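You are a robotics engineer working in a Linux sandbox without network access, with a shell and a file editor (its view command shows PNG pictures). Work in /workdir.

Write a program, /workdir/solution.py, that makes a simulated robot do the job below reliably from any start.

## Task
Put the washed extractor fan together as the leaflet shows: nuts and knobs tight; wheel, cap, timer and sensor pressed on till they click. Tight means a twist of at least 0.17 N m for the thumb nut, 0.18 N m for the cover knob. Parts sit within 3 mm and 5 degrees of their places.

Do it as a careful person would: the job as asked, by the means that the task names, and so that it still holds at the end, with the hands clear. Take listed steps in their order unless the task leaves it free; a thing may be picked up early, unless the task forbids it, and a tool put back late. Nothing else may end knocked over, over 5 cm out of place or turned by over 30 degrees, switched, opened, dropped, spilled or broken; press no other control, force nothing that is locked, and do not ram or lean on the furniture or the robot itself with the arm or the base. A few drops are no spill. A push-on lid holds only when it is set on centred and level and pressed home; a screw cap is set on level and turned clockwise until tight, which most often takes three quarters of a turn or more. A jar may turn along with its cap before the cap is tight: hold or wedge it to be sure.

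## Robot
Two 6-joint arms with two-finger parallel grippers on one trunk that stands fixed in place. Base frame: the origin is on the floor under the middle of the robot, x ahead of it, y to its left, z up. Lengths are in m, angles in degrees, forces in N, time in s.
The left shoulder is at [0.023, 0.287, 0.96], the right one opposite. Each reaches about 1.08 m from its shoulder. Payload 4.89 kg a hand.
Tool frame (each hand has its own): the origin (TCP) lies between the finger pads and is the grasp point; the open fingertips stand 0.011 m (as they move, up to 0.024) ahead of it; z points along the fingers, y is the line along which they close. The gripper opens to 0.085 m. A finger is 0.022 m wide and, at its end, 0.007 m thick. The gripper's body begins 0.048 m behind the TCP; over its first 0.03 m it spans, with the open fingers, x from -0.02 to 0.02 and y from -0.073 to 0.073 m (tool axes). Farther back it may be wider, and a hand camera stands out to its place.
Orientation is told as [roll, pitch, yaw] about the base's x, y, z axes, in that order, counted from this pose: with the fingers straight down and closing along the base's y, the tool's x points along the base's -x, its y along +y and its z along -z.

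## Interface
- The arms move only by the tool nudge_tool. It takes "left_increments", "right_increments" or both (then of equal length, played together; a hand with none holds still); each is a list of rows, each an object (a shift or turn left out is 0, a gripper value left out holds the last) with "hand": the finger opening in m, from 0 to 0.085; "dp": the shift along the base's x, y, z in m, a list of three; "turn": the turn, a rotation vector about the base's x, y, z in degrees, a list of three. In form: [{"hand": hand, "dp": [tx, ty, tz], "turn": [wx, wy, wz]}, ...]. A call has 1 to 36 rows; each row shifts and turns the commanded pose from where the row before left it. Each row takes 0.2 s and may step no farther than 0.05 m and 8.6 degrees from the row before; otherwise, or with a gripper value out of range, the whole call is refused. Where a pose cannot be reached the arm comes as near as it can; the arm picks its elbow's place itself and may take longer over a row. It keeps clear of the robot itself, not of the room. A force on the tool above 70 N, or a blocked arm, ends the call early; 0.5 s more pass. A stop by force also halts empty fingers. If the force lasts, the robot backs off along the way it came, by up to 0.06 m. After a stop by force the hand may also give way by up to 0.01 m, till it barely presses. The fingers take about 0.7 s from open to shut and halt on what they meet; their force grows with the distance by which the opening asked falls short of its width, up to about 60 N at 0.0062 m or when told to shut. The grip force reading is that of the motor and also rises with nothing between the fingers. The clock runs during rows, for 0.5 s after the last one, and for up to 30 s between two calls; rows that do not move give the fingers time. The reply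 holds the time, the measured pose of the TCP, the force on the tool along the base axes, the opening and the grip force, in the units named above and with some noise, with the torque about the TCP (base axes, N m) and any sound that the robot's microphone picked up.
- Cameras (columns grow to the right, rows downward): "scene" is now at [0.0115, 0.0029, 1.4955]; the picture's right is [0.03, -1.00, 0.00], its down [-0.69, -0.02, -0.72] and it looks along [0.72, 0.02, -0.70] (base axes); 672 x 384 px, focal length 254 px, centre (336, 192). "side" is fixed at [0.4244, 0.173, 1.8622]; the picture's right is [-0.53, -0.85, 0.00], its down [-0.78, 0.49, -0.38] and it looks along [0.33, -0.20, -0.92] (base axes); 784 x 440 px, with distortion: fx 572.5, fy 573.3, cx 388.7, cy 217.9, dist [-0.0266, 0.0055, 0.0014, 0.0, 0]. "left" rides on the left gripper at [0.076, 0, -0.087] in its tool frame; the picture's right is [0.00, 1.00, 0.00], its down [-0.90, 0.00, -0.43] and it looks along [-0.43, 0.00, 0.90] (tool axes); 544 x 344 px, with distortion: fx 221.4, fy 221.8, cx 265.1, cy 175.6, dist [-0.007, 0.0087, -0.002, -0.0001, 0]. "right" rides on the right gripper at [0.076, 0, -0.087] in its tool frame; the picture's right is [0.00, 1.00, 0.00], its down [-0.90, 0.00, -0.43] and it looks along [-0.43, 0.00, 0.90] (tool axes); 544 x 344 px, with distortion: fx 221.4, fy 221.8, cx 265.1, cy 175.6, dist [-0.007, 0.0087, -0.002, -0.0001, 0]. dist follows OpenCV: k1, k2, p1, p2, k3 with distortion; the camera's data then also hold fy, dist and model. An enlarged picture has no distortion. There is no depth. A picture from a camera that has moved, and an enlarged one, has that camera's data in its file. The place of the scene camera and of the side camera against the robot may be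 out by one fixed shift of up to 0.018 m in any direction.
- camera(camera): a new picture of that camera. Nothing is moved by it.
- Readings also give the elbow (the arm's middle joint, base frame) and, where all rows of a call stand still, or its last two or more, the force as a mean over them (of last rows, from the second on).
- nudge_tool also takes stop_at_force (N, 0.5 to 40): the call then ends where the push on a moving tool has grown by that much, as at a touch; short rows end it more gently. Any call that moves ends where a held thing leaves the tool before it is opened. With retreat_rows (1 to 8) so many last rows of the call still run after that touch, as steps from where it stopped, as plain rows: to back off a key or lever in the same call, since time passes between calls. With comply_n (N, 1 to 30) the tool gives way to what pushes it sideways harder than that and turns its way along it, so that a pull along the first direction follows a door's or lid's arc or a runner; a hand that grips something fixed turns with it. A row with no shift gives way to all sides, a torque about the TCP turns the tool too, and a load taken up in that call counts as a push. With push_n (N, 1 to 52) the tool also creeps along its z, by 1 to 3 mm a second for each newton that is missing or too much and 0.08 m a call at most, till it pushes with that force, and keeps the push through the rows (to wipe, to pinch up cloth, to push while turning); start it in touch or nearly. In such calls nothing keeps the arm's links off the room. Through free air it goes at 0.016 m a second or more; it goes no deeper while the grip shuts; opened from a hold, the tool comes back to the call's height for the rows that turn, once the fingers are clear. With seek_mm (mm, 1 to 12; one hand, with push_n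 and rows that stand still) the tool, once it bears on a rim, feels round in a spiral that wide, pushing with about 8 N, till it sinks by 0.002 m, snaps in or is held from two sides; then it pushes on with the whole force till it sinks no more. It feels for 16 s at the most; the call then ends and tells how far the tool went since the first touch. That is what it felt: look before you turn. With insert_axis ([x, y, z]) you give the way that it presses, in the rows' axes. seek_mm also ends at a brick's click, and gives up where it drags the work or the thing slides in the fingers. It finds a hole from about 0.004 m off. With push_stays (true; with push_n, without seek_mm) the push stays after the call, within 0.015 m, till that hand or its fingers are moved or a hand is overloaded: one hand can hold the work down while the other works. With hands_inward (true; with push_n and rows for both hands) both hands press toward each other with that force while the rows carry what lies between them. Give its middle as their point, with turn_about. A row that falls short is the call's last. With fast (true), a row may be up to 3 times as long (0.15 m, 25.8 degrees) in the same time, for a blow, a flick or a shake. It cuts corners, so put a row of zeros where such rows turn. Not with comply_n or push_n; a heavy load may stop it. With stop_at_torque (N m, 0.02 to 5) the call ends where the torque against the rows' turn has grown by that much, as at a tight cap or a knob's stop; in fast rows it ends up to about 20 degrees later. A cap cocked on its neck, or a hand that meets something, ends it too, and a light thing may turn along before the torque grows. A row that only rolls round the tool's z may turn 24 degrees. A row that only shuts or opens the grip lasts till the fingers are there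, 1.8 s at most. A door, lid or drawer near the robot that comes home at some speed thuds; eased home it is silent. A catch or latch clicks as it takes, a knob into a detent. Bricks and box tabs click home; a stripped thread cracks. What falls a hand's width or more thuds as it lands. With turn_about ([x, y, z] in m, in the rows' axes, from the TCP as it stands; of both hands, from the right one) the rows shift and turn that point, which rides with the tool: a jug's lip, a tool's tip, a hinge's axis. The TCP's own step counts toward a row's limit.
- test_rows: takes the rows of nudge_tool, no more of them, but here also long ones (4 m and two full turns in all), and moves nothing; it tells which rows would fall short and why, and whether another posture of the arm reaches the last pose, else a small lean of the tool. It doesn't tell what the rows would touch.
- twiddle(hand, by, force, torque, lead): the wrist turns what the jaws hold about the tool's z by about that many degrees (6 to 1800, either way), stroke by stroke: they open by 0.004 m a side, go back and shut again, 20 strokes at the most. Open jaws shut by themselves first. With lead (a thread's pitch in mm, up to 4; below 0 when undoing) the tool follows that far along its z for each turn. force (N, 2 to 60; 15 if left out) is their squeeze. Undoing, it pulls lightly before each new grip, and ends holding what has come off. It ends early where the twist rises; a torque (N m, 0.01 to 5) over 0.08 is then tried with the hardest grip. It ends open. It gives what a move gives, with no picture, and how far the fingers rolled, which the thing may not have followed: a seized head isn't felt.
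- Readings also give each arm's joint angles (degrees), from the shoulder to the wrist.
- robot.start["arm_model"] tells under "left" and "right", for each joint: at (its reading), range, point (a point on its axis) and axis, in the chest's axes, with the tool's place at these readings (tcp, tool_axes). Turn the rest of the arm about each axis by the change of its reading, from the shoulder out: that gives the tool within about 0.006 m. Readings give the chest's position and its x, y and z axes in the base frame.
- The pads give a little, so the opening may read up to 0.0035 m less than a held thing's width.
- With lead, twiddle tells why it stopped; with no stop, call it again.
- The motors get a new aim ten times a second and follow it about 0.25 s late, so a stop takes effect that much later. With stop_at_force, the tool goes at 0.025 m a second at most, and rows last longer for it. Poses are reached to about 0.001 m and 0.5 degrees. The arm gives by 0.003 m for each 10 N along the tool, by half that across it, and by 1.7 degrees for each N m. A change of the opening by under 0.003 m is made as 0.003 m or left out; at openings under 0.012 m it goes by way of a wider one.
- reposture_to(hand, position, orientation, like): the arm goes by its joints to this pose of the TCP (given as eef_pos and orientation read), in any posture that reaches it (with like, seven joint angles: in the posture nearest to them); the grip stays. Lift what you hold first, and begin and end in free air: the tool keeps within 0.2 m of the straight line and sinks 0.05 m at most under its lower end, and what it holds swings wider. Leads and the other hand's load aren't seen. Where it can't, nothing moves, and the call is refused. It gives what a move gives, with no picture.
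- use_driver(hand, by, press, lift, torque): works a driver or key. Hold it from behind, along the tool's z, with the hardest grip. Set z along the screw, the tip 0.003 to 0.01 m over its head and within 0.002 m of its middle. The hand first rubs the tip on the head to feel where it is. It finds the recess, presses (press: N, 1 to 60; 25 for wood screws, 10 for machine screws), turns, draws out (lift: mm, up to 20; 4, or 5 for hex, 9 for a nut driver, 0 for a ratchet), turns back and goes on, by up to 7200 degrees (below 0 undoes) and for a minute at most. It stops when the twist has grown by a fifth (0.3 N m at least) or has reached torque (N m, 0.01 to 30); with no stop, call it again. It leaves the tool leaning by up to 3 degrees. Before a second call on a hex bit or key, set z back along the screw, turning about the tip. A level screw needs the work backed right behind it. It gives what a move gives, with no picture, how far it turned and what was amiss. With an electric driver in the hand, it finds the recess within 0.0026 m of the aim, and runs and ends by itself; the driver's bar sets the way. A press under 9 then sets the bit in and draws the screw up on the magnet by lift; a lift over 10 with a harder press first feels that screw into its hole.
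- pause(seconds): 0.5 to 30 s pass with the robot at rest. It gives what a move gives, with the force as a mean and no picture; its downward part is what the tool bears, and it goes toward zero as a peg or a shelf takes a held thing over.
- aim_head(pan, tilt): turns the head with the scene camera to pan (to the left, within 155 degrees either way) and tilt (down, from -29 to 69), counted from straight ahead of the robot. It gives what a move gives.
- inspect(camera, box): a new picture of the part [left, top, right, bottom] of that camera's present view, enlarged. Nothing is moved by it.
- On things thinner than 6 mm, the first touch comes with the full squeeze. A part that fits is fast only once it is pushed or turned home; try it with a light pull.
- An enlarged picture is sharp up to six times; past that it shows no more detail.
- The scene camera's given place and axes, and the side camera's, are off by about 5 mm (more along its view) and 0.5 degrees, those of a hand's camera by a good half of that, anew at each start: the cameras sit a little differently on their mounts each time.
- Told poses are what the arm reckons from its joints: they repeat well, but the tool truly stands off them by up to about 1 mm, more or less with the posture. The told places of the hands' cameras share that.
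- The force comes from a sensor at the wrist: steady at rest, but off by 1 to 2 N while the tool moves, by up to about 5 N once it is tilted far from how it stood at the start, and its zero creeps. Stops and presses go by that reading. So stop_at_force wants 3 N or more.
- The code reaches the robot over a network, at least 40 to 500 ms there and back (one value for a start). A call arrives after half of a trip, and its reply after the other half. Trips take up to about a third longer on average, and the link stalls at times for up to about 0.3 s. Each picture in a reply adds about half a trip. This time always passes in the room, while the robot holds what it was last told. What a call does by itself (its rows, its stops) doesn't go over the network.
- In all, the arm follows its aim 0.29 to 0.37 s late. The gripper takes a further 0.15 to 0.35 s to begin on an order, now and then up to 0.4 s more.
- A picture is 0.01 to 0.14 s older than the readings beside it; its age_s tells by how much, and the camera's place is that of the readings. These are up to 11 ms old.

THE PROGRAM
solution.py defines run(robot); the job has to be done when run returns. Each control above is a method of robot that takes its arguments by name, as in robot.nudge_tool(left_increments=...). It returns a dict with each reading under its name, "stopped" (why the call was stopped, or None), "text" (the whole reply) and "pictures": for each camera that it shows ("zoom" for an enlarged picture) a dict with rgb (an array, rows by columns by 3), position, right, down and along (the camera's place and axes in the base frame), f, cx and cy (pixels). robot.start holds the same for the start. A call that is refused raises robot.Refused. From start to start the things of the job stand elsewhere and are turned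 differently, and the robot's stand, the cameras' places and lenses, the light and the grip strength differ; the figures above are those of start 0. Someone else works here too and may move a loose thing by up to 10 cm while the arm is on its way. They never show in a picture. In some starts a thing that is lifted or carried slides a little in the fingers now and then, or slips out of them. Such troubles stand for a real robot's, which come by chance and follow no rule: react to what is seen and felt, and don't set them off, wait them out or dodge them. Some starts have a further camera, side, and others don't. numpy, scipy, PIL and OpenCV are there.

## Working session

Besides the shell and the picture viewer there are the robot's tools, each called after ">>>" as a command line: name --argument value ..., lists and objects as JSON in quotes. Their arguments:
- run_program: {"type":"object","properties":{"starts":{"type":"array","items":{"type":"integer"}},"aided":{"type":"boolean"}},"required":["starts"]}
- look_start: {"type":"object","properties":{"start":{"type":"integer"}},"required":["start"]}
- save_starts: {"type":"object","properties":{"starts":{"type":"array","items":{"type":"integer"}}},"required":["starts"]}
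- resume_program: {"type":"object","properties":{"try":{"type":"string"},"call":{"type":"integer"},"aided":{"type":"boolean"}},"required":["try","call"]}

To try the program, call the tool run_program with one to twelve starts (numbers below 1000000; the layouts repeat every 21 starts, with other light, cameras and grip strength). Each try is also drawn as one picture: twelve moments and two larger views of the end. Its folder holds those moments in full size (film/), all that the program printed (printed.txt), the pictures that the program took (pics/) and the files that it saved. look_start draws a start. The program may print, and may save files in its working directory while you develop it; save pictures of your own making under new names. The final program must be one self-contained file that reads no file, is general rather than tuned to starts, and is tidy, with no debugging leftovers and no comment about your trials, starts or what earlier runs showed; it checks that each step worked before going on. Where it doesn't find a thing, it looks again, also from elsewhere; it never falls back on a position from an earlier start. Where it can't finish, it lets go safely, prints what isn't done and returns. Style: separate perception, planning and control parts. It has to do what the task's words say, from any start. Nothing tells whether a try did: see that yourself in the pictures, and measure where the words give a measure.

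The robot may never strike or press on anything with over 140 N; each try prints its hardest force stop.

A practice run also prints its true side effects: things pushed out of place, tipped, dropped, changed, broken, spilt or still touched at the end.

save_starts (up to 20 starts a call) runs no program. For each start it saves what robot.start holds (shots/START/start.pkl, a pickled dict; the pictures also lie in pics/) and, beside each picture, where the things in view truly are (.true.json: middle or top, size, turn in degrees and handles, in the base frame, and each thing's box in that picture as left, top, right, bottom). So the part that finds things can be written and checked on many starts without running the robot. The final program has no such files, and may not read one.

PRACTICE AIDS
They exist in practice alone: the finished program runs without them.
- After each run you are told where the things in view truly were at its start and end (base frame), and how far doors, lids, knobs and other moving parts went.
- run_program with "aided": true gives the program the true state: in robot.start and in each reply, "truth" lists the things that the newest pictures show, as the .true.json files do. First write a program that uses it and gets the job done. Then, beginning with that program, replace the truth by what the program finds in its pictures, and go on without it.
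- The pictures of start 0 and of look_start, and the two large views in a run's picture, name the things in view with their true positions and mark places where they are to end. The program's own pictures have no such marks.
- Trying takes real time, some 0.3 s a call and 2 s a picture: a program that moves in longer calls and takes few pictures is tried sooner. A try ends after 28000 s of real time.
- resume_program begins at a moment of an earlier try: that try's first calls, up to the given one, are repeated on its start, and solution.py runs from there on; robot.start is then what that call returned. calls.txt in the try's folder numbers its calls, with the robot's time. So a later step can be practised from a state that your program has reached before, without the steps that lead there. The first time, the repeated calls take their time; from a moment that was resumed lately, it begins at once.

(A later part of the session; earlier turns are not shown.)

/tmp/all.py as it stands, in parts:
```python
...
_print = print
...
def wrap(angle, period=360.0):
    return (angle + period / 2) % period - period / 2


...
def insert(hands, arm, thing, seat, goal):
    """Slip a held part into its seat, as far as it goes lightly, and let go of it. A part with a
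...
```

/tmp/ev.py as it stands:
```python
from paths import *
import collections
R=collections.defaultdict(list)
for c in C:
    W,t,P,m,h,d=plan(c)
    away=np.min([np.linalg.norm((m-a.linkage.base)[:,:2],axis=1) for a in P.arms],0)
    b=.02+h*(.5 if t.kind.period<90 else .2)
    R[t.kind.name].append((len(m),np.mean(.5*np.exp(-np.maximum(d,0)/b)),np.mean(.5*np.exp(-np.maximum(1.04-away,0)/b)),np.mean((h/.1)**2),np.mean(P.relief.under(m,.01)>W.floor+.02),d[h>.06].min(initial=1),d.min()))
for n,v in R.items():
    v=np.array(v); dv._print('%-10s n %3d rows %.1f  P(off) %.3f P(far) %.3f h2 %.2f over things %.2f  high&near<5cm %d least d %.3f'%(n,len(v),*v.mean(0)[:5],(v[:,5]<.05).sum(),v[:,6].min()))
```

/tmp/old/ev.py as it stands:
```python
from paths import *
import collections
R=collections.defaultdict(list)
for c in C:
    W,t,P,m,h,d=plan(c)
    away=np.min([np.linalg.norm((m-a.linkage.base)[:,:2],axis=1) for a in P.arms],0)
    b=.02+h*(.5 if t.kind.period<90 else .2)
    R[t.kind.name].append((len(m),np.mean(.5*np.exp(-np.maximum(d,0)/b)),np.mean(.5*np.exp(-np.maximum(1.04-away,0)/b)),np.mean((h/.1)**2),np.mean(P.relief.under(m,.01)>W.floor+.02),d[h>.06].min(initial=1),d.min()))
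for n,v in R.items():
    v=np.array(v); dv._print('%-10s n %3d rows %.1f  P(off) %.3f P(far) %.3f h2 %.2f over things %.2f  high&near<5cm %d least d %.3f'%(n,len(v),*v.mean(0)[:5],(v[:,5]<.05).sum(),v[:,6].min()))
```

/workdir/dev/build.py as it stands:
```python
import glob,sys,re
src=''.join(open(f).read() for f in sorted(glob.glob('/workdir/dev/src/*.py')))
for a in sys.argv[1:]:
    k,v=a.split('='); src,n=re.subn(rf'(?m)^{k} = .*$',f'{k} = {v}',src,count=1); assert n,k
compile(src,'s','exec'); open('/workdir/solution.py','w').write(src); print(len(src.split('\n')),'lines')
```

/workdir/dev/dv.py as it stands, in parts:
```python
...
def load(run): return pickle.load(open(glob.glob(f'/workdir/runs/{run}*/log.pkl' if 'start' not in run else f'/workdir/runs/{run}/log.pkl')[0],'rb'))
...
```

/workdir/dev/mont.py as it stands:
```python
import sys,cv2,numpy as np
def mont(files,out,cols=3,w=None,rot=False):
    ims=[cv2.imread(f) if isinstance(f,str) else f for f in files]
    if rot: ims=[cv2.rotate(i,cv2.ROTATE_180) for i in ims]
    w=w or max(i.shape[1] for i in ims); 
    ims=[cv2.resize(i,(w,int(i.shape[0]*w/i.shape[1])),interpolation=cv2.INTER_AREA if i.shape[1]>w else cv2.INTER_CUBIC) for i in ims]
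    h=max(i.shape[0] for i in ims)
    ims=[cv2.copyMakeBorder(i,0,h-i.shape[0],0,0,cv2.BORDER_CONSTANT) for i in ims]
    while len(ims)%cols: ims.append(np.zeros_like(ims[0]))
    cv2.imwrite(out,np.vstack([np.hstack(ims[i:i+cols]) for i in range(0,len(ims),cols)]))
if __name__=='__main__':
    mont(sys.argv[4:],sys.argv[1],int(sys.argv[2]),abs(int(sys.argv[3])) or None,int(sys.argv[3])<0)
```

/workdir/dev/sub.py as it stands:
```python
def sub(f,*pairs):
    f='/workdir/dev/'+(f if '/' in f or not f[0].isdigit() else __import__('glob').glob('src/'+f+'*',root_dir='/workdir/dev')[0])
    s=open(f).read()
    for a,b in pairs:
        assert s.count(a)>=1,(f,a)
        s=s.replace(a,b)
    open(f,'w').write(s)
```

View /tmp/v2.png

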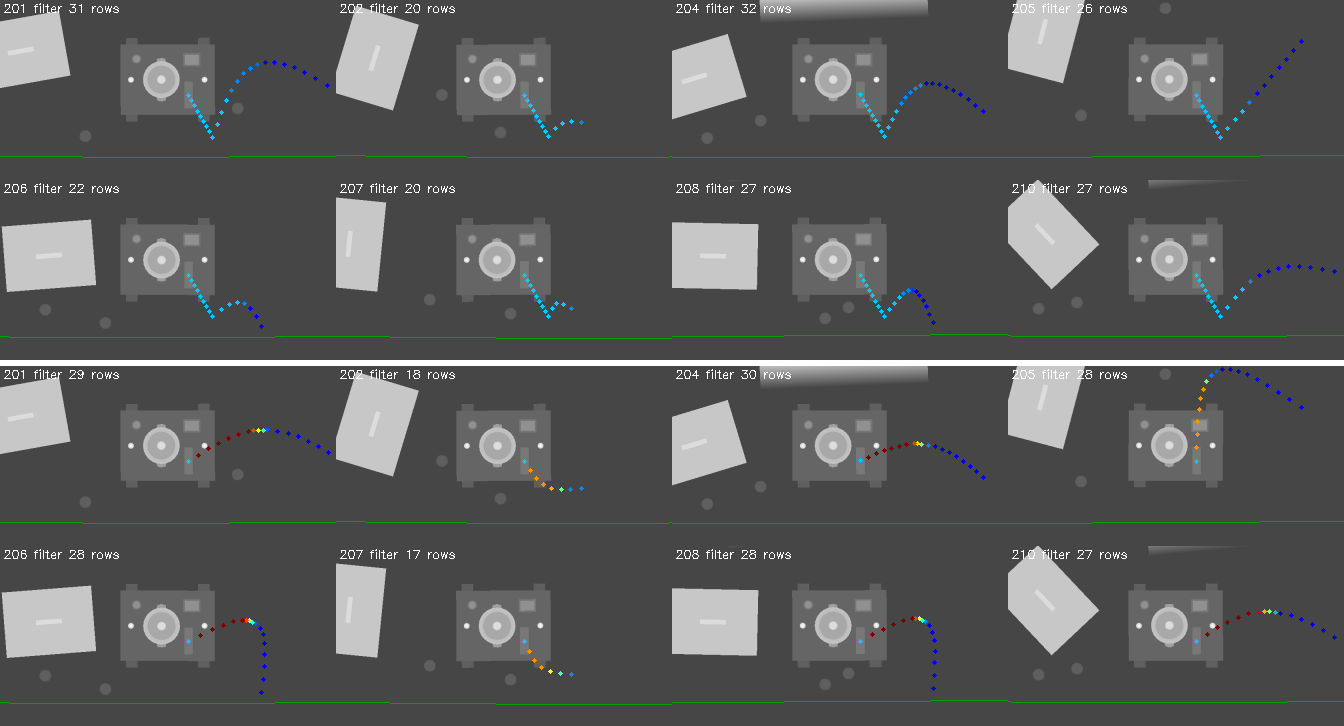

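```bash
cd /workdir/dev && python - <<'E'
from sub import sub
sub('55',('''        bounce = 0.02 + fall * (0.5 if self.subject.kind.is_round else 0.2)
''','''        bounce = (0.02 + fall / 2) * (1 if self.subject.kind.is_round else 0.3)
'''),('''            if clear > 8:
                lanes.append(tools[:clear:3][::-1])
''','''            lanes += [tools[:length:3][::-1] for length in {min(clear, 16), clear} if length > 8]
'''))
E
(time python paths.py filter,'thumb nut' 24) 2>&1 | grep real; python -c "import sys; sys.path.insert(0,'.'); exec(open('/tmp/ev.py').read())"
```

```text
real	0m32.638s
motor      n  24 rows 22.4  P(off) 0.004 P(far) 0.003 h2 0.41 over things 0.57  high&near<5cm 0 least d 0.055
thumb nut  n  48 rows 21.6  P(off) 0.036 P(far) 0.012 h2 0.54 over things 0.55  high&near<5cm 1 least d 0.020
wheel      n  24 rows 23.9  P(off) 0.030 P(far) 0.028 h2 0.96 over things 0.42  high&near<5cm 0 least d 0.027
cap        n  22 rows 23.2  P(off) 0.047 P(far) 0.022 h2 0.90 over things 0.53  high&near<5cm 0 least d 0.000
sensor     n  49 rows 26.4  P(off) 0.017 P(far) 0.008 h2 0.23 over things 0.22  high&near<5cm 1 least d 0.030
timer      n  52 rows 24.9  P(off) 0.007 P(far) 0.001 h2 0.12 over things 0.11  high&near<5cm 0 least d 0.038
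filter     n  22 rows 24.1  P(off) 0.015 P(far) 0.000 h2 0.17 over things 0.24  high&near<5cm 0 least d 0.025
cover      n  23 rows 28.9  P(off) 0.005 P(far) 0.004 h2 1.41 over things 0.53  high&near<5cm 0 least d 0.110
knob       n  45 rows 25.9  P(off) 0.047 P(far) 0.026 h2 1.33 over things 0.34  high&near<5cm 0 least d 0.016
```

View /tmp/v.png

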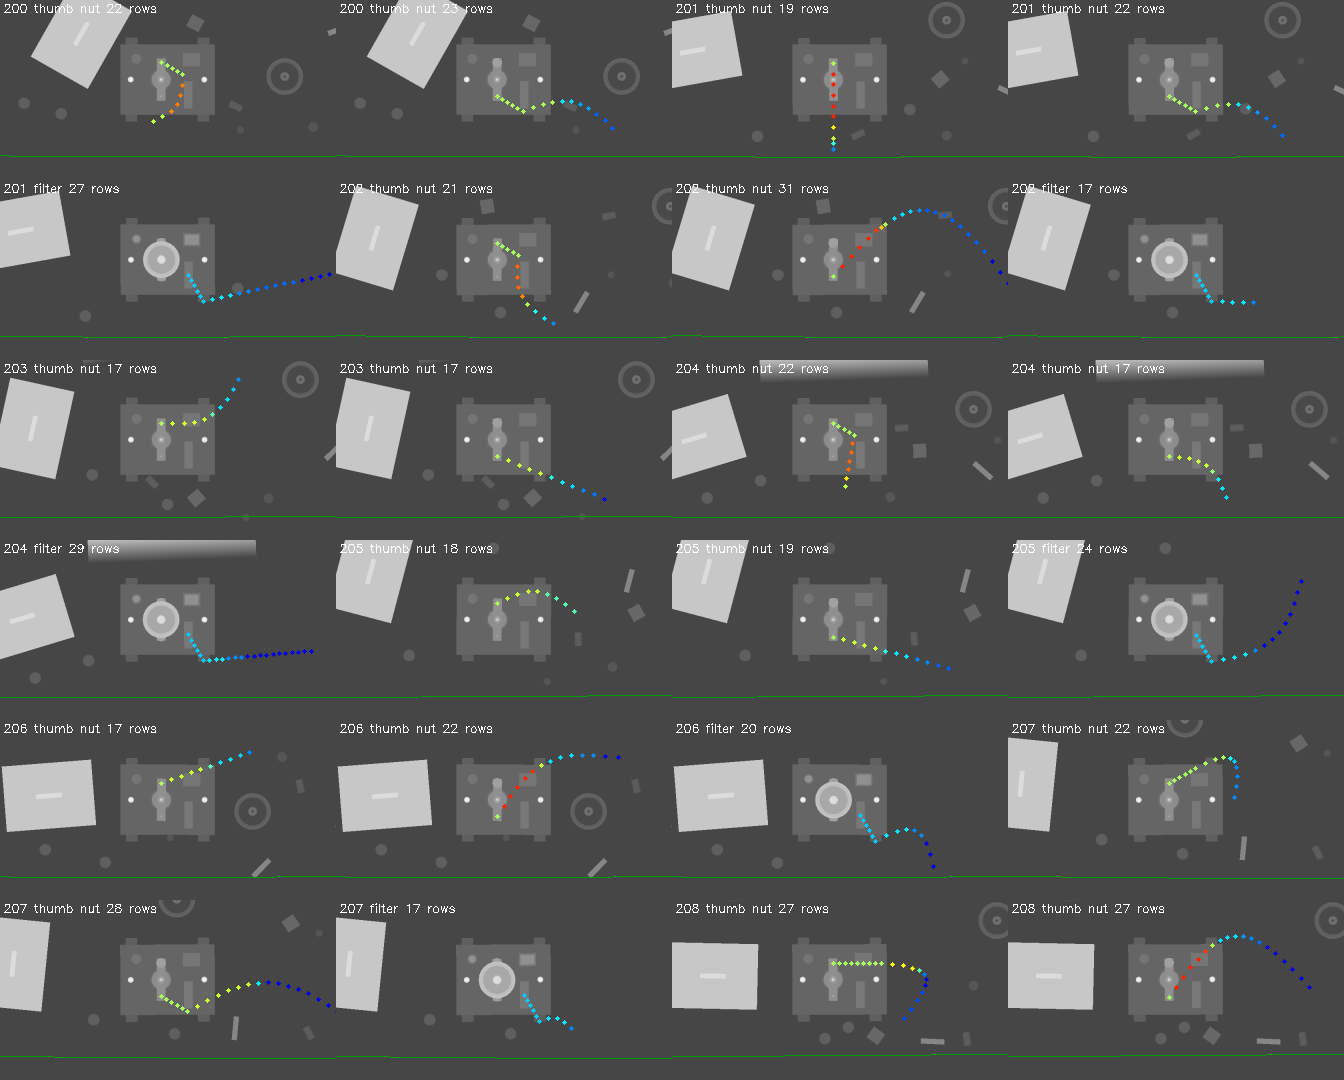

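```bash
cd /workdir/dev && python build.py ATTEMPTS=8 && python final.py
```

```text
2414 lines
2308 lines
used once: ['run']
debug words: ['time.']
```

>>> run_program --starts '[309,200,203,301,211,212,213,214,215,216,218,219]' --aided true

```text
start 309: the program ran to its end; ended at 1447 s after 506 calls; force stops 0; side effects: none; picture: runs/038_start309/film.png
truly, at the start (base frame, m): fan motor middle [0.737, -0.53, 0.784], turned -92.0 degrees; filter cassette middle [0.787, -0.458, 0.765], turned -42.0 degrees; fan cover middle [0.867, 0.264, 0.798], turned 107.0 degrees; thumb nut middle [0.721, -0.227, 0.746], turned -54.0 degrees; thumb nut middle [0.748, -0.113, 0.746], turned 69.0 degrees; blower wheel middle [0.939, -0.435, 0.756], turned 7.0 degrees; shaft cap middle [0.858, -0.495, 0.746], turned 123.0 degrees; timer module middle [0.836, -0.3, 0.753], turned 2.0 degrees; humidity sensor middle [0.893, -0.254, 0.749], turned 92.0 degrees; cover knob middle [0.763, 0.098, 0.75], turned 119.0 degrees; cover knob middle [0.718, 0.23, 0.75], turned -36.0 degrees
truly, at the end (base frame, m): fan motor middle [0.865, -0.084, 0.808], turned -90.0 degrees; filter cassette middle [0.828, -0.151, 0.789], turned 90.0 degrees; fan cover middle [0.865, -0.098, 0.822], turned 90.0 degrees; thumb nut middle [0.823, -0.084, 0.803], turned -67.0 degrees; thumb nut middle [0.907, -0.084, 0.803], turned 39.0 degrees; blower wheel middle [0.865, -0.084, 0.829], turned 29.0 degrees; shaft cap middle [0.865, -0.084, 0.851], turned 152.0 degrees; timer module middle [0.915, -0.16, 0.781], turned -90.0 degrees; humidity sensor middle [0.917, -0.022, 0.781], turned -121.0 degrees; cover knob middle [0.865, -0.008, 0.873], turned 109.0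 degrees; cover knob middle [0.865, -0.192, 0.873], turned -105.0 degrees
motor: seated
thumb nut: tight at 0.39 N m
thumb nut: tight at 0.45 N m
Trying again: something slipped from the right hand
wheel: clicked
cap: clicked
sensor: clicked
timer: clicked
filter: seated
Trying again: something slipped from the left hand
cover: seated
knob: tight at 0.45 N m
knob: tight at 0.49 N m
real 1567 cpu 125

start 200: the program ran to its end; ended at 1527 s after 499 calls; force stops 0; side effects: none; picture: runs/038_start200/film.png
truly, at the start (base frame, m): fan motor middle [0.882, -0.151, 0.784], turned -79.0 degrees; filter cassette middle [0.89, -0.431, 0.765], turned 20.0 degrees; fan cover middle [0.876, 0.214, 0.798], turned -29.0 degrees; thumb nut middle [0.648, -0.367, 0.746], turned 131.0 degrees; thumb nut middle [0.661, 0.037, 0.746], turned 96.0 degrees; blower wheel middle [0.773, -0.296, 0.756], turned 32.0 degrees; shaft cap middle [0.639, -0.182, 0.746], turned -162.0 degrees; timer module middle [0.906, -0.069, 0.753], turned -116.0 degrees; humidity sensor middle [0.698, -0.169, 0.749], turned -115.0 degrees; cover knob middle [0.701, 0.356, 0.75], turned -177.0 degrees; cover knob middle [0.679, 0.266, 0.75], turned 145.0 degrees
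truly, at the end (base frame, m): fan motor middle [0.765, 0.016, 0.808], turned -90.0 degrees; filter cassette middle [0.727, -0.052, 0.789], turned 90.0 degrees; fan cover middle [0.765, 0.0, 0.822], turned -90.0 degrees; thumb nut middle [0.723, 0.016, 0.803], turned 136.0 degrees; thumb nut middle [0.807, 0.016, 0.803], turned 73.0 degrees; blower wheel middle [0.765, 0.016, 0.829], turned 46.0 degrees; shaft cap middle [0.765, 0.016, 0.851], turned -147.0 degrees; timer module middle [0.815, -0.06, 0.781], turned -90.0 degrees; humidity sensor middle [0.817, 0.078, 0.781], turned 56.0 degrees; cover knob middle [0.765, -0.092, 0.873], turned 107.0 degrees; cover knob middle [0.765, 0.092, 0.873], turned 94.0 degrees
motor: seated
thumb nut: tight at 0.36 N m
thumb nut: tight at 0.42 N m
wheel: clicked
cap: clicked
sensor: clicked
Trying again: something slipped from the right hand
timer: clicked
filter: seated
cover: seated
knob: tight at 0.43 N m
knob: tight at 0.53 N m
real 1515 cpu 114

start 203: the program ran to its end; ended at 1461 s after 490 calls; force stops 0; side effects: none; picture: runs/038_start203/film.png
truly, at the start (base frame, m): fan motor middle [0.749, -0.333, 0.784], turned 59.0 degrees; filter cassette middle [0.738, -0.515, 0.765], turned 44.0 degrees; fan cover middle [0.792, 0.238, 0.798], turned -13.0 degrees; thumb nut middle [0.916, -0.278, 0.746], turned 150.0 degrees; thumb nut middle [0.617, -0.353, 0.746], turned 45.0 degrees; blower wheel middle [0.915, -0.432, 0.756], turned 6.0 degrees; shaft cap middle [0.572, -0.296, 0.746], turned -107.0 degrees; timer module middle [0.619, -0.172, 0.753], turned -49.0 degrees; humidity sensor middle [0.654, -0.063, 0.749], turned -134.0 degrees; cover knob middle [0.673, 0.088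, 0.75], turned -38.0 degrees; cover knob middle [0.604, -0.1, 0.75], turned -172.0 degrees
truly, at the end (base frame, m): fan motor middle [0.765, -0.084, 0.808], turned 90.0 degrees; filter cassette middle [0.726, -0.152, 0.789], turned 90.0 degrees; fan cover middle [0.765, -0.099, 0.822], turned -90.0 degrees; thumb nut middle [0.807, -0.084, 0.803], turned 134.0 degrees; thumb nut middle [0.723, -0.084, 0.803], turned 23.0 degrees; blower wheel middle [0.765, -0.084, 0.829], turned 28.0 degrees; shaft cap middle [0.765, -0.084, 0.851], turned -172.0 degrees; timer module middle [0.815, -0.16, 0.781], turned -90.0 degrees; humidity sensor middle [0.817, -0.022, 0.781], turned 175.0 degrees; cover knob middle [0.765, -0.008, 0.873], turned -75.0 degrees; cover knob middle [0.765, -0.192, 0.873], turned 144.0 degrees
motor: seated
thumb nut: tight at 0.36 N m
thumb nut: tight at 0.38 N m
wheel: clicked
Trying again: something slipped from the right hand
cap: clicked
sensor: clicked
timer: clicked
filter: seated
cover: seated
knob: tight at 0.48 N m
knob: tight at 0.39 N m
real 1458 cpu 92

start 301: the program ran to its end; ended at 1422 s after 452 calls; force stops 0; side effects: none; picture: runs/038_start301/film.png
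truly, at the start (base frame, m): fan motor middle [0.733, -0.49, 0.784], turned 0.0 degrees; filter cassette middle [0.597, -0.376, 0.765], turned -21.0 degrees; fan cover middle [0.849, 0.216, 0.798], turned -177.0 degrees; thumb nut middle [0.642, -0.205, 0.746], turned -6.0 degrees; thumb nut middle [0.667, -0.262, 0.746], turned -96.0 degrees; blower wheel middle [0.726, -0.359, 0.756], turned -100.0 degrees; shaft cap middle [0.607, -0.146, 0.746], turned -14.0 degrees; timer module middle [0.816, -0.248, 0.753], turned -94.0 degrees; humidity sensor middle [0.883, -0.193, 0.749], turned 97.0 degrees; cover knob middle [0.643, 0.281, 0.75], turned -119.0 degrees; cover knob middle [0.754, 0.087, 0.75], turned 8.0 degrees
truly, at the end (base frame, m): fan motor middle [0.765, -0.034, 0.808], turned 91.0 degrees; filter cassette middle [0.728, -0.102, 0.789], turned 90.0 degrees; fan cover middle [0.763, -0.048, 0.822], turned 90.0 degrees; thumb nut middle [0.807, -0.034, 0.803], turned -16.0 degrees; thumb nut middle [0.723, -0.034, 0.803], turned -109.0 degrees; blower wheel middle [0.765, -0.034, 0.829], turned -85.0 degrees; shaft cap middle [0.765, -0.034, 0.851], turned -13.0 degrees; timer module middle [0.815, -0.11, 0.781], turned -90.0 degrees; humidity sensor middle [0.817, 0.028, 0.781], turned -61.0 degrees; cover knob middle [0.765, -0.142, 0.873], turned -169.0 degrees; cover knob middle [0.765, 0.042, 0.873], turned 70.0 degrees
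motor: seated
thumb nut: tight at 0.40 N m
thumb nut: tight at 0.43 N m
wheel: clicked
cap: clicked
sensor: clicked
timer: clicked
Trying again: something slipped from the right hand
filter: seated
cover: seated
knob: tight at 0.48 N m
knob: tight at 0.52 N m
real 1383 cpu 113

start 211: the program ran to its end; ended at 1431 s after 502 calls; force stops 0; side effects: none; picture: runs/038_start211/film.png
truly, at the start (base frame, m): fan motor middle [0.948, 0.047, 0.784], turned -117.0 degrees; filter cassette middle [0.683, -0.37, 0.765], turned 132.0 degrees; fan cover middle [0.847, 0.339, 0.798], turned -25.0 degrees; thumb nut middle [0.668, 0.207, 0.746], turned 142.0 degrees; thumb nut middle [0.87, -0.114, 0.746], turned -167.0 degrees; blower wheel middle [0.81, -0.319, 0.756], turned -163.0 degrees; shaft cap middle [0.858, -0.16, 0.746], turned -10.0 degrees; timer module middle [0.727, -0.133, 0.753], turned 127.0 degrees; humidity sensor middle [0.668, 0.092, 0.749], turned -133.0 degrees; cover knob middle [0.637, 0.295, 0.75], turned 157.0 degrees; cover knob middle [0.673, 0.399, 0.75], turned -2.0 degrees
truly, at the end (base frame, m): fan motor middle [0.815, 0.066, 0.808], turned -90.0 degrees; filter cassette middle [0.777, -0.002, 0.789], turned -90.0 degrees; fan cover middle [0.815, 0.051, 0.822], turned -90.0 degrees; thumb nut middle [0.773, 0.066, 0.803], turned 120.0 degrees; thumb nut middle [0.857, 0.066, 0.803], turned -153.0 degrees; blower wheel middle [0.815, 0.066, 0.829], turned -133.0 degrees; shaft cap middle [0.815, 0.066, 0.851], turned -99.0 degrees; timer module middle [0.865, -0.01, 0.781], turned 90.0 degrees; humidity sensor middle [0.867, 0.128, 0.781], turned 166.0 degrees; cover knob middle [0.815,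 0.142, 0.873], turned 133.0 degrees; cover knob middle [0.815, -0.042, 0.873], turned -80.0 degrees
motor: seated
thumb nut: tight at 0.39 N m
Trying again: the thumb nut is not where it was
thumb nut: tight at 0.45 N m
wheel: clicked
cap: clicked
sensor: clicked
timer: clicked
filter: seated
cover: seated
knob: tight at 0.50 N m
knob: tight at 0.50 N m
real 1408 cpu 92

start 212: the program ran to its end; ended at 1409 s after 478 calls; force stops 0; side effects: none; picture: runs/038_start212/film.png
truly, at the start (base frame, m): fan motor middle [0.769, -0.154, 0.784], turned -31.0 degrees; filter cassette middle [0.679, -0.157, 0.765], turned -148.0 degrees; fan cover middle [0.843, 0.292, 0.798], turned -171.0 degrees; thumb nut middle [0.623, -0.209, 0.746], turned 51.0 degrees; thumb nut middle [0.855, -0.15, 0.746], turned 41.0 degrees; blower wheel middle [0.899, -0.285, 0.756], turned -18.0 degrees; shaft cap middle [0.658, -0.1, 0.746], turned -152.0 degrees; timer module middle [0.634, 0.031, 0.753], turned 165.0 degrees; humidity sensor middle [0.642, -0.38, 0.749], turned -166.0 degrees; cover knob middle [0.635, 0.218, 0.75], turned -166.0 degrees; cover knob middle [0.642, 0.315, 0.75], turned -82.0 degrees
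truly, at the end (base frame, m): fan motor middle [0.765, 0.067, 0.808], turned -90.0 degrees; filter cassette middle [0.727, -0.001, 0.789], turned -90.0 degrees; fan cover middle [0.765, 0.05, 0.822], turned 90.0 degrees; thumb nut middle [0.723, 0.066, 0.803], turned 41.0 degrees; thumb nut middle [0.807, 0.066, 0.803], turned 63.0 degrees; blower wheel middle [0.765, 0.067, 0.829], turned 12.0 degrees; shaft cap middle [0.765, 0.067, 0.851], turned -122.0 degrees; timer module middle [0.815, -0.01, 0.781], turned -90.0 degrees; humidity sensor middle [0.817, 0.128, 0.781], turned 29.0 degrees; cover knob middle [0.765, 0.142, 0.873], turned 174.0 degrees; cover knob middle [0.765, -0.042, 0.873], turned -121.0 degrees
motor: seated
thumb nut: tight at 0.43 N m
thumb nut: tight at 0.37 N m
Trying again: the wheel is not where it was
wheel: clicked
cap: clicked
sensor: clicked
timer: clicked
filter: seated
cover: seated
knob: tight at 0.55 N m
knob: tight at 0.45 N m
real 1418 cpu 100

start 213: the program ran to its end; ended at 1407 s after 471 calls; force stops 0; side effects: none; picture: runs/038_start213/film.png
truly, at the start (base frame, m): fan motor middle [0.939, -0.2, 0.784], turned 68.0 degrees; filter cassette middle [0.745, -0.253, 0.765], turned -126.0 degrees; fan cover middle [0.779, 0.287, 0.798], turned 134.0 degrees; thumb nut middle [0.93, -0.395, 0.746], turned -75.0 degrees; thumb nut middle [0.629, -0.279, 0.746], turned -5.0 degrees; blower wheel middle [0.931, -0.052, 0.756], turned 155.0 degrees; shaft cap middle [0.652, -0.497, 0.746], turned 90.0 degrees; timer module middle [0.74, -0.326, 0.753], turned 161.0 degrees; humidity sensor middle [0.658, -0.084, 0.749], turned 0.0 degrees; cover knob middle [0.624, -0.035, 0.75],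 turned 137.0 degrees; cover knob middle [0.603, 0.306, 0.75], turned -24.0 degrees
truly, at the end (base frame, m): fan motor middle [0.765, -0.034, 0.808], turned 89.0 degrees; filter cassette middle [0.728, -0.102, 0.789], turned -90.0 degrees; fan cover middle [0.765, -0.048, 0.822], turned 90.0 degrees; thumb nut middle [0.723, -0.034, 0.803], turned -99.0 degrees; thumb nut middle [0.807, -0.034, 0.803], turned -16.0 degrees; blower wheel middle [0.765, -0.034, 0.829], turned 139.0 degrees; shaft cap middle [0.765, -0.034, 0.851], turned 119.0 degrees; timer module middle [0.815, -0.11, 0.781], turned -90.0 degrees; humidity sensor middle [0.817, 0.028, 0.781], turned 177.0 degrees; cover knob middle [0.765, 0.042, 0.873], turned 135.0 degrees; cover knob middle [0.765, -0.142, 0.873], turned -84.0 degrees
motor: seated
thumb nut: tight at 0.43 N m
Trying again: the thumb nut is not where it was
thumb nut: tight at 0.39 N m
wheel: clicked
cap: clicked
sensor: clicked
timer: clicked
filter: seated
cover: seated
knob: tight at 0.47 N m
knob: tight at 0.46 N m
real 1388 cpu 100

start 214: the program ran to its end; ended at 1418 s after 491 calls; force stops 0; side effects: none; picture: runs/038_start214/film.png
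truly, at the start (base frame, m): fan motor middle [0.735, -0.402, 0.784], turned 133.0 degrees; filter cassette middle [0.827, -0.109, 0.765], turned -42.0 degrees; fan cover middle [0.909, 0.293, 0.798], turned 167.0 degrees; thumb nut middle [0.894, -0.33, 0.746], turned -148.0 degrees; thumb nut middle [0.718, -0.287, 0.746], turned 129.0 degrees; blower wheel middle [0.924, -0.215, 0.756], turned 143.0 degrees; shaft cap middle [0.739, -0.103, 0.746], turned 120.0 degrees; timer module middle [0.676, 0.063, 0.753], turned 50.0 degrees; humidity sensor middle [1.012, -0.064, 0.749], turned -67.0 degrees; cover knob middle [0.695, 0.297, 0.75], turned 101.0 degrees; cover knob middle [0.689, 0.236, 0.75], turned -39.0 degrees
truly, at the end (base frame, m): fan motor middle [0.815, 0.066, 0.808], turned 90.0 degrees; filter cassette middle [0.778, -0.002, 0.789], turned 90.0 degrees; fan cover middle [0.815, 0.05, 0.822], turned 90.0 degrees; thumb nut middle [0.773, 0.066, 0.803], turned -141.0 degrees; thumb nut middle [0.857, 0.066, 0.803], turned 153.0 degrees; blower wheel middle [0.815, 0.066, 0.829], turned 173.0 degrees; shaft cap middle [0.815, 0.066, 0.851], turned 135.0 degrees; timer module middle [0.865, -0.01, 0.781], turned -90.0 degrees; humidity sensor middle [0.867, 0.128, 0.781], turned -60.0 degrees; cover knob middle [0.815, -0.042, 0.873], turned 43.0 degrees; cover knob middle [0.815, 0.142, 0.873], turned -84.0 degrees
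motor: seated
thumb nut: tight at 0.47 N m
thumb nut: tight at 0.46 N m
wheel: clicked
cap: clicked
sensor: clicked
timer: clicked
filter: seated
Trying again: the cover is not where it was
cover: seated
knob: tight at 0.51 N m
knob: tight at 0.45 N m
real 1372 cpu 91

start 215: the program ran to its end; ended at 1309 s after 489 calls; force stops 0; side effects: none; picture: runs/038_start215/film.png
truly, at the start (base frame, m): fan motor middle [0.895, -0.27, 0.784], turned 20.0 degrees; filter cassette middle [0.812, -0.408, 0.765], turned 11.0 degrees; fan cover middle [0.844, 0.222, 0.798], turned -4.0 degrees; thumb nut middle [0.701, -0.011, 0.746], turned -59.0 degrees; thumb nut middle [0.674, -0.331, 0.746], turned 120.0 degrees; blower wheel middle [0.848, -0.516, 0.756], turned -167.0 degrees; shaft cap middle [0.873, -0.362, 0.746], turned 26.0 degrees; timer module middle [0.811, -0.214, 0.753], turned 143.0 degrees; humidity sensor middle [0.966, -0.094, 0.749], turned -153.0 degrees; cover knob middle [0.682, 0.106, 0.75], turned -33.0 degrees; cover knob middle [0.668, 0.227, 0.75], turned 96.0 degrees
truly, at the end (base frame, m): fan motor middle [0.815, -0.034, 0.808], turned 90.0 degrees; filter cassette middle [0.777, -0.102, 0.789], turned 90.0 degrees; fan cover middle [0.815, -0.05, 0.822], turned -90.0 degrees; thumb nut middle [0.857, -0.034, 0.803], turned -77.0 degrees; thumb nut middle [0.773, -0.034, 0.803], turned 116.0 degrees; blower wheel middle [0.815, -0.034, 0.829], turned -136.0 degrees; shaft cap middle [0.815, -0.034, 0.851], turned 42.0 degrees; timer module middle [0.865, -0.11, 0.781], turned -90.0 degrees; humidity sensor middle [0.867, 0.028, 0.781], turned 39.0 degrees; cover knob middle [0.815, 0.042, 0.873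], turned -53.0 degrees; cover knob middle [0.815, -0.142, 0.873], turned 32.0 degrees
motor: seated
thumb nut: tight at 0.44 N m
thumb nut: tight at 0.43 N m
wheel: clicked
cap: clicked
Trying again: the sensor is not where it was
sensor: clicked
timer: clicked
filter: seated
cover: seated
knob: tight at 0.46 N m
knob: tight at 0.51 N m
real 1385 cpu 113

start 216: the program ran to its end; ended at 1406 s after 464 calls; force stops 0; side effects: none; picture: runs/038_start216/film.png
truly, at the start (base frame, m): fan motor middle [0.913, 0.004, 0.784], turned -2.0 degrees; filter cassette middle [0.683, -0.271, 0.765], turned -60.0 degrees; fan cover middle [0.791, 0.294, 0.798], turned 98.0 degrees; thumb nut middle [0.63, 0.029, 0.746], turned -177.0 degrees; thumb nut middle [0.923, -0.079, 0.746], turned 6.0 degrees; blower wheel middle [0.644, -0.149, 0.756], turned 123.0 degrees; shaft cap middle [0.744, -0.179, 0.746], turned 169.0 degrees; timer module middle [0.819, -0.305, 0.753], turned -169.0 degrees; humidity sensor middle [0.622, -0.295, 0.749], turned -74.0 degrees; cover knob middle [0.624, 0.217, 0.75], turned 170.0 degrees; cover knob middle [0.662, 0.377, 0.75], turned -98.0 degrees
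truly, at the end (base frame, m): fan motor middle [0.765, 0.015, 0.808], turned 90.0 degrees; filter cassette middle [0.728, -0.051, 0.789], turned 90.0 degrees; fan cover middle [0.765, 0.001, 0.822], turned 90.0 degrees; thumb nut middle [0.723, 0.016, 0.803], turned 160.0 degrees; thumb nut middle [0.807, 0.016, 0.803], turned -15.0 degrees; blower wheel middle [0.765, 0.015, 0.829], turned 138.0 degrees; shaft cap middle [0.765, 0.015, 0.851], turned 78.0 degrees; timer module middle [0.815, -0.06, 0.781], turned -90.0 degrees; humidity sensor middle [0.817, 0.078, 0.781], turned -134.0 degrees; cover knob middle [0.765, 0.092, 0.873], turned 137.0 degrees; cover knob middle [0.765, -0.092, 0.873], turned -161.0 degrees
motor: seated
thumb nut: tight at 0.47 N m
thumb nut: tight at 0.49 N m
wheel: clicked
cap: clicked
Trying again: the sensor is not where it was
sensor: clicked
timer: clicked
filter: seated
cover: seated
knob: tight at 0.50 N m
knob: tight at 0.45 N m
real 1399 cpu 94

start 218: the program ran to its end; ended at 1385 s after 478 calls; force stops 0; side effects: none; picture: runs/038_start218/film.png
truly, at the start (base frame, m): fan motor middle [0.906, -0.032, 0.784], turned -142.0 degrees; filter cassette middle [0.822, -0.227, 0.765], turned -62.0 degrees; fan cover middle [0.88, 0.334, 0.798], turned 89.0 degrees; thumb nut middle [0.781, -0.133, 0.746], turned -15.0 degrees; thumb nut middle [0.714, -0.281, 0.746], turned -14.0 degrees; blower wheel middle [0.593, -0.305, 0.756], turned -19.0 degrees; shaft cap middle [0.699, -0.342, 0.746], turned -162.0 degrees; timer module middle [0.718, -0.122, 0.753], turned 112.0 degrees; humidity sensor middle [0.606, 0.158, 0.749], turned -170.0 degrees; cover knob middle [0.678, 0.202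, 0.75], turned -166.0 degrees; cover knob middle [0.695, 0.256, 0.75], turned 105.0 degrees
truly, at the end (base frame, m): fan motor middle [0.765, 0.066, 0.808], turned -90.0 degrees; filter cassette middle [0.727, -0.001, 0.789], turned 90.0 degrees; fan cover middle [0.765, 0.051, 0.822], turned -90.0 degrees; thumb nut middle [0.807, 0.066, 0.803], turned -4.0 degrees; thumb nut middle [0.723, 0.066, 0.803], turned -24.0 degrees; blower wheel middle [0.765, 0.066, 0.829], turned 11.0 degrees; shaft cap middle [0.765, 0.066, 0.851], turned -11.0 degrees; timer module middle [0.815, -0.01, 0.781], turned 90.0 degrees; humidity sensor middle [0.817, 0.128, 0.781], turned 151.0 degrees; cover knob middle [0.765, 0.142, 0.873], turned -161.0 degrees; cover knob middle [0.765, -0.042, 0.873], turned 53.0 degrees
motor: seated
thumb nut: tight at 0.42 N m
thumb nut: tight at 0.39 N m
wheel: clicked
cap: clicked
sensor: clicked
timer: clicked
filter: seated
cover: seated
knob: tight at 0.56 N m
knob: tight at 0.47 N m
real 1416 cpu 107

start 219: the program ran to its end; ended at 1344 s after 465 calls; force stops 0; side effects: none; picture: runs/038_start219/film.png
truly, at the start (base frame, m): fan motor middle [0.687, -0.226, 0.784], turned 172.0 degrees; filter cassette middle [0.689, -0.342, 0.765], turned 123.0 degrees; fan cover middle [0.877, 0.296, 0.798], turned -91.0 degrees; thumb nut middle [0.894, 0.091, 0.746], turned -43.0 degrees; thumb nut middle [0.719, -0.402, 0.746], turned -24.0 degrees; blower wheel middle [0.867, -0.239, 0.756], turned -17.0 degrees; shaft cap middle [0.609, -0.021, 0.746], turned 113.0 degrees; timer module middle [0.742, -0.11, 0.753], turned 95.0 degrees; humidity sensor middle [0.617, -0.069, 0.749], turned 179.0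 degrees; cover knob middle [0.708, 0.207, 0.75], turned 76.0 degrees; cover knob middle [0.734, 0.366, 0.75], turned 121.0 degrees
truly, at the end (base frame, m): fan motor middle [0.765, 0.066, 0.808], turned -90.0 degrees; filter cassette middle [0.727, -0.002, 0.789], turned -90.0 degrees; fan cover middle [0.765, 0.05, 0.822], turned 90.0 degrees; thumb nut middle [0.807, 0.066, 0.803], turned -49.0 degrees; thumb nut middle [0.723, 0.066, 0.803], turned -21.0 degrees; blower wheel middle [0.765, 0.066, 0.829], turned 13.0 degrees; shaft cap middle [0.765, 0.066, 0.851], turned 127.0 degrees; timer module middle [0.815, -0.01, 0.781], turned -90.0 degrees; humidity sensor middle [0.817, 0.128, 0.781], turned -105.0 degrees; cover knob middle [0.765, 0.142, 0.873], turned 129.0 degrees; cover knob middle [0.765, -0.042, 0.873], turned 52.0 degrees
motor: seated
thumb nut: tight at 0.40 N m
thumb nut: tight at 0.48 N m
wheel: clicked
cap: clicked
sensor: clicked
timer: clicked
filter: seated
cover: seated
knob: tight at 0.49 N m
knob: tight at 0.47 N m
real 1356 cpu 104
```

```bash
cd /workdir/dev && cat > /tmp/a.py <<'E'
from dv import *
import dv,glob,re
for d in sorted(glob.glob('/workdir/runs/03[3-8]*_start*')):
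    run=d.split('/')[-1]
    if run.startswith('037'): continue
    L=load(run); P=np.round(L[-1]['things'][0][1][:2,3]/.005)*.005
    seq=[]
    for k,e in enumerate(L):
        for t in (e['truth'] or []):
            if t['name']=='fan cover' and abs(t['centre'][2]-.822)<.0015 and np.abs(np.array(t['centre'][:2])-P).max()<.01:
                v=(*np.round((np.array(t['centre'][:2])-P)*1e3).astype(int).tolist(),round(wrap(t['yaw']-90,180)))
                if not seq or seq[-1][1]!=v: seq.append((k,v))
    if seq and max(np.hypot(*s[1][:2]) for s in seq)>1.5: dv._print(run,seq)
E
python -c "import sys; sys.path.insert(0,'.'); exec(open('/tmp/a.py').read())" | cut -c1-220; grep -n "plan cover" -A40 ../runs/038_start301/trace.txt | grep -v confirm | tail -42 | cut -c1-200
```

```text
035_start75 [(81, (0, -2, 0))]
035_start82 [(96, (0, -1, 0)), (102, (0, -2, 0)), (103, (0, -1, 0))]
038_start213 [(91, (0, 2, 0))]
038_start301 [(90, (-2, 2, 0))]
038_start309 [(103, (0, 2, 0))]
242:[85] plan cover left cost 0.55 gap 23.00 grasp [0.   0.   0.   2.42] to [ 0.7652 -0.0501  0.764 ] [  0.     0.     0.   -89.91] True
243-  [87] measure cover support 0.52 share 0.37 moved [-0.03 -0.77] turn 0.24
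244:[87] plan cover left cost 0.55 gap 23.00 grasp [0.   0.   0.   2.65] to [ 0.7652 -0.0501  0.764 ] [  0.     0.     0.   -89.91] True
245-  [88] measure cover support 0.66 share 0.25 moved [ 2.24 -0.22] turn 0.03
246-    [88] left 1085.50 8 {'stop_at_force': 5} [0.8474 0.2164 0.8656] [ 0.1 -0.2  2.6] F [ 0.5 -1.1  0.2] T 0.00 gap 22.90
247-  [89] held cover [-0.64  0.01 -0.04 -0.09  0.37 -0.05] support 0.83 share 0.18 | free [-0.75 -0.02 -0.06 -0.12  0.35 -8.05] 0.84
248-  [89] align [0. 0.] support 0.00 evidence 0.00 bias [1.0795 0.2115 0.9   ]
249-    [89] left 1100.00 13 {'stop_at_force': 6} [ 0.7655 -0.0492  0.9045] [ -0.3  -0.4 -89.9] F [ 0.5 -0.9 -3.2] T -0.02 gap 12.80 stopped in row 6: 
250-[89] inserted to 14.85 off [-0.17  0.89]
251-    [89] left 1109.30 2 {'push_n': 10, 'seek_mm': 4, 'insert_axis': [0, 0, -1]} [ 0.764  -0.0456  0.8894] [  0.2  -0.7 -89.9] F [ 1.1 -1.4 -2.4] T -0.04 gap 13.30 the left tool went since the firs
252-[89] sought to -0.25 off [-0.57  3.83]
253-  [90] align [-0.07  0.02] support 0.58 evidence 5.78 bias [1.0795 0.2115 0.9   ]
254-  [90] seated cover [ 0.01 -0.17 -0.62  0.53  0.28  0.88] height -0.61 support 0.53 share 0.27
255-[90] DONE cover -0.61 1115.20
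256-cover: seated
257-[90] plan knob left cost 3.93 gap 39.30 grasp [-20.    -0.16   0.   -89.55] to [0.765  0.0419 0.8635] [ -5.15 -19.33   0.   -14.91] True
259-  [92] measure knob support 0.88 share 0.66 moved [-0.24  0.19] turn -6.83
260-[92] plan knob left cost 5.95 gap 39.30 grasp [-19.85   2.43   0.   -96.99] to [0.765  0.0419 0.8635] [ -5.15 -19.33   0.   -14.91] True
261-  [93] measure knob support 0.72 share 0.63 moved [0.05 0.26] turn 0.41
262-    [93] left 1138.80 8 {'stop_at_force': 5} [0.7553 0.097  0.77  ] [ -0.1 -20.  -96.5] F [-0.1 -1.1  0.5] T -0.05 gap 39.70
263-  [94] held knob [ 0.09 -0.2  -0.05 -0.02 -0.69  0.05] support 0.82 share 0.55 | free [ 0.48 -0.24 -0.59 -0.05 -0.47  7.49] 0.84
264-  [94] align [-0.22  0.48] support 0.71 evidence 10.05 bias [1.0795 0.2115 0.9   ]
265-    [94] left 1153.50 11 {'stop_at_force': 6} [0.7562 0.0442 0.8992] [ -0.1 -19.7 -14.7] F [ 0.7 -0.8  1.2] T 0.02 gap 29.60 stopped in row 8: 
266-[94] inserted to 5.62 off [ 0.27 -0.27]
267-  [95] align [0. 0.] support 0.00 evidence 0.00 bias [ 1.2995 -0.2729  0.9   ]
268-  [95] seated knob [ 0.04 -0.6  -1.24  0.88 -0.27  0.58] height 4.76 support 0.84 share 0.65
269-    [95] left 1169.60 6 {'stop_at_force': 5} [0.7654 0.0421 0.894 ] [  0.1   0.1 135.7] F [-0.1 -1.   0.4] T 0.00 gap 37.10
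270-[95] screw knob height 4.76 yaw 135.67 to -178.55
271-    [95] left 1178.20 34 {'stop_at_torque': 0.12} [0.7653 0.0418 0.8935] [  0.4  -0.1 135.9] F [ 0.7 -1.2  0.2] T -0.01 gap 37.10
272-    [95] left 1187.30 34 {'stop_at_torque': 0.12} [0.7651 0.0416 0.8941] [  0.1  -0.2 135.9] F [ 0.7 -0.9  0.1] T -0.01 gap 37.10
273-    [95] left 1196.00 34 {'stop_at_torque': 0.12} [0.7652 0.0416 0.8938] [  0.2   0.1 136. ] F [ 0.5 -1.2 -0.4] T -0.02 gap 37.70
274-    [95] left 1205.60 34 {'stop_at_torque': 0.12} [0.7655 0.0418 0.8939] [  0.2   0.  135.7] F [ 0.7 -1.9  0.3] T -0.01 gap 37.70
275-    [95] left 1214.80 34 {'stop_at_torque': 0.12} [0.7655 0.0417 0.894 ] [  0.2   0.  135.9] F [ 0.7 -1.3 -0.2] T -0.01 gap 37.70
276-    [95] left 1223.90 34 {'stop_at_torque': 0.12} [0.7656 0.0415 0.8943] [  0.2   0.  135.9] F [ 0.7 -1.6  0.2] T -0.01 gap 37.70
277-    [95] left 1232.70 34 {'stop_at_torque': 0.12} [0.7656 0.0414 0.8943] [  0.    0.2 135.9] F [ 0.5 -0.9 -0.2] T -0.01 gap 37.70
278-    [95] left 1235.50 34 {'stop_at_torque': 0.12} [0.7658 0.0415 0.894 ] [ 0.1  0.1 68.9] F [ 1.1 -2.  -0.2] T -0.36 gap 29.30 stopped in row 8: the torque grew by the amount asked
279-  [96] align [0. 0.] support 0.00 evidence 0.00 bias [ 1.2995 -0.2729  0.9   ]
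280-  [96] seated knob [ 0.46 -0.71 -0.81  0.93  0.26  0.42] height -0.81 support 0.84 share 0.63
281-    [96] left 1246.50 6 {'stop_at_force': 5} [0.7647 0.0416 0.8947] [ -0.1  -0.3 125.9] F [ 0.1 -1.1  0.4] T -0.02 gap 36.80
282-[96] screw knob height -0.81 yaw 126.09 to -178.55
283-[96] twist 0.48
284-  [97] align [0. 0.] support 0.00 evidence 0.00 bias [ 1.2995 -0.2729  0.9   ]
```

```bash
cd /workdir/dev && ls && wc -l src/* && ls /workdir
```

```text
build.py
cal0.pkl
carries.pkl
carries.py
drops.py
dv.py
e.py
e1.py
e10.py
e11.py
e12.py
e2.py
e3.py
e4.py
e5.py
e6.py
e7.py
e8.py
e9.py
final.py
final_037.py
flips.py
inner.py
m_all.py
m_ortho.py
m_parts.py
m_plate.py
m_plate2.py
mc.py
meas.py
mkexam.py
mkworlds.py
mont.py
paths.py
seg.py
sh.py
src
src_018
src_021
src_028
src_031
src_032
src_033
src_034
src_035
src_037
sub.py
summ.sh
t1.py
t_b.py
t_b2.py
t_carry.py
t_exam.py
t_fall.py
t_held.py
t_plan.py
t_sens.py
t_sens2.py
t_sens3.py
t_survey.py
t_timer.py
worlds.pkl
x_slip.py
xlib.py
    29 src/00_head.py
     9 src/01_trace.py
    12 src/02_debug.py
    87 src/10_geometry.py
   172 src/20_shapes.py
   107 src/22_models.py
   157 src/24_kinds.py
   174 src/30_edges.py
   152 src/35_finding.py
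    31 src/38_eye.py
   312 src/40_world.py
    71 src/50_reach.py
   102 src/52_relief.py
   332 src/55_plans.py
    99 src/60_arm.py
   134 src/65_hands.py
   251 src/70_skills.py
   118 src/80_job.py
    64 src/99_debug.py
  2413 total
dev
pics
runs
shots
solution.py
start0
```

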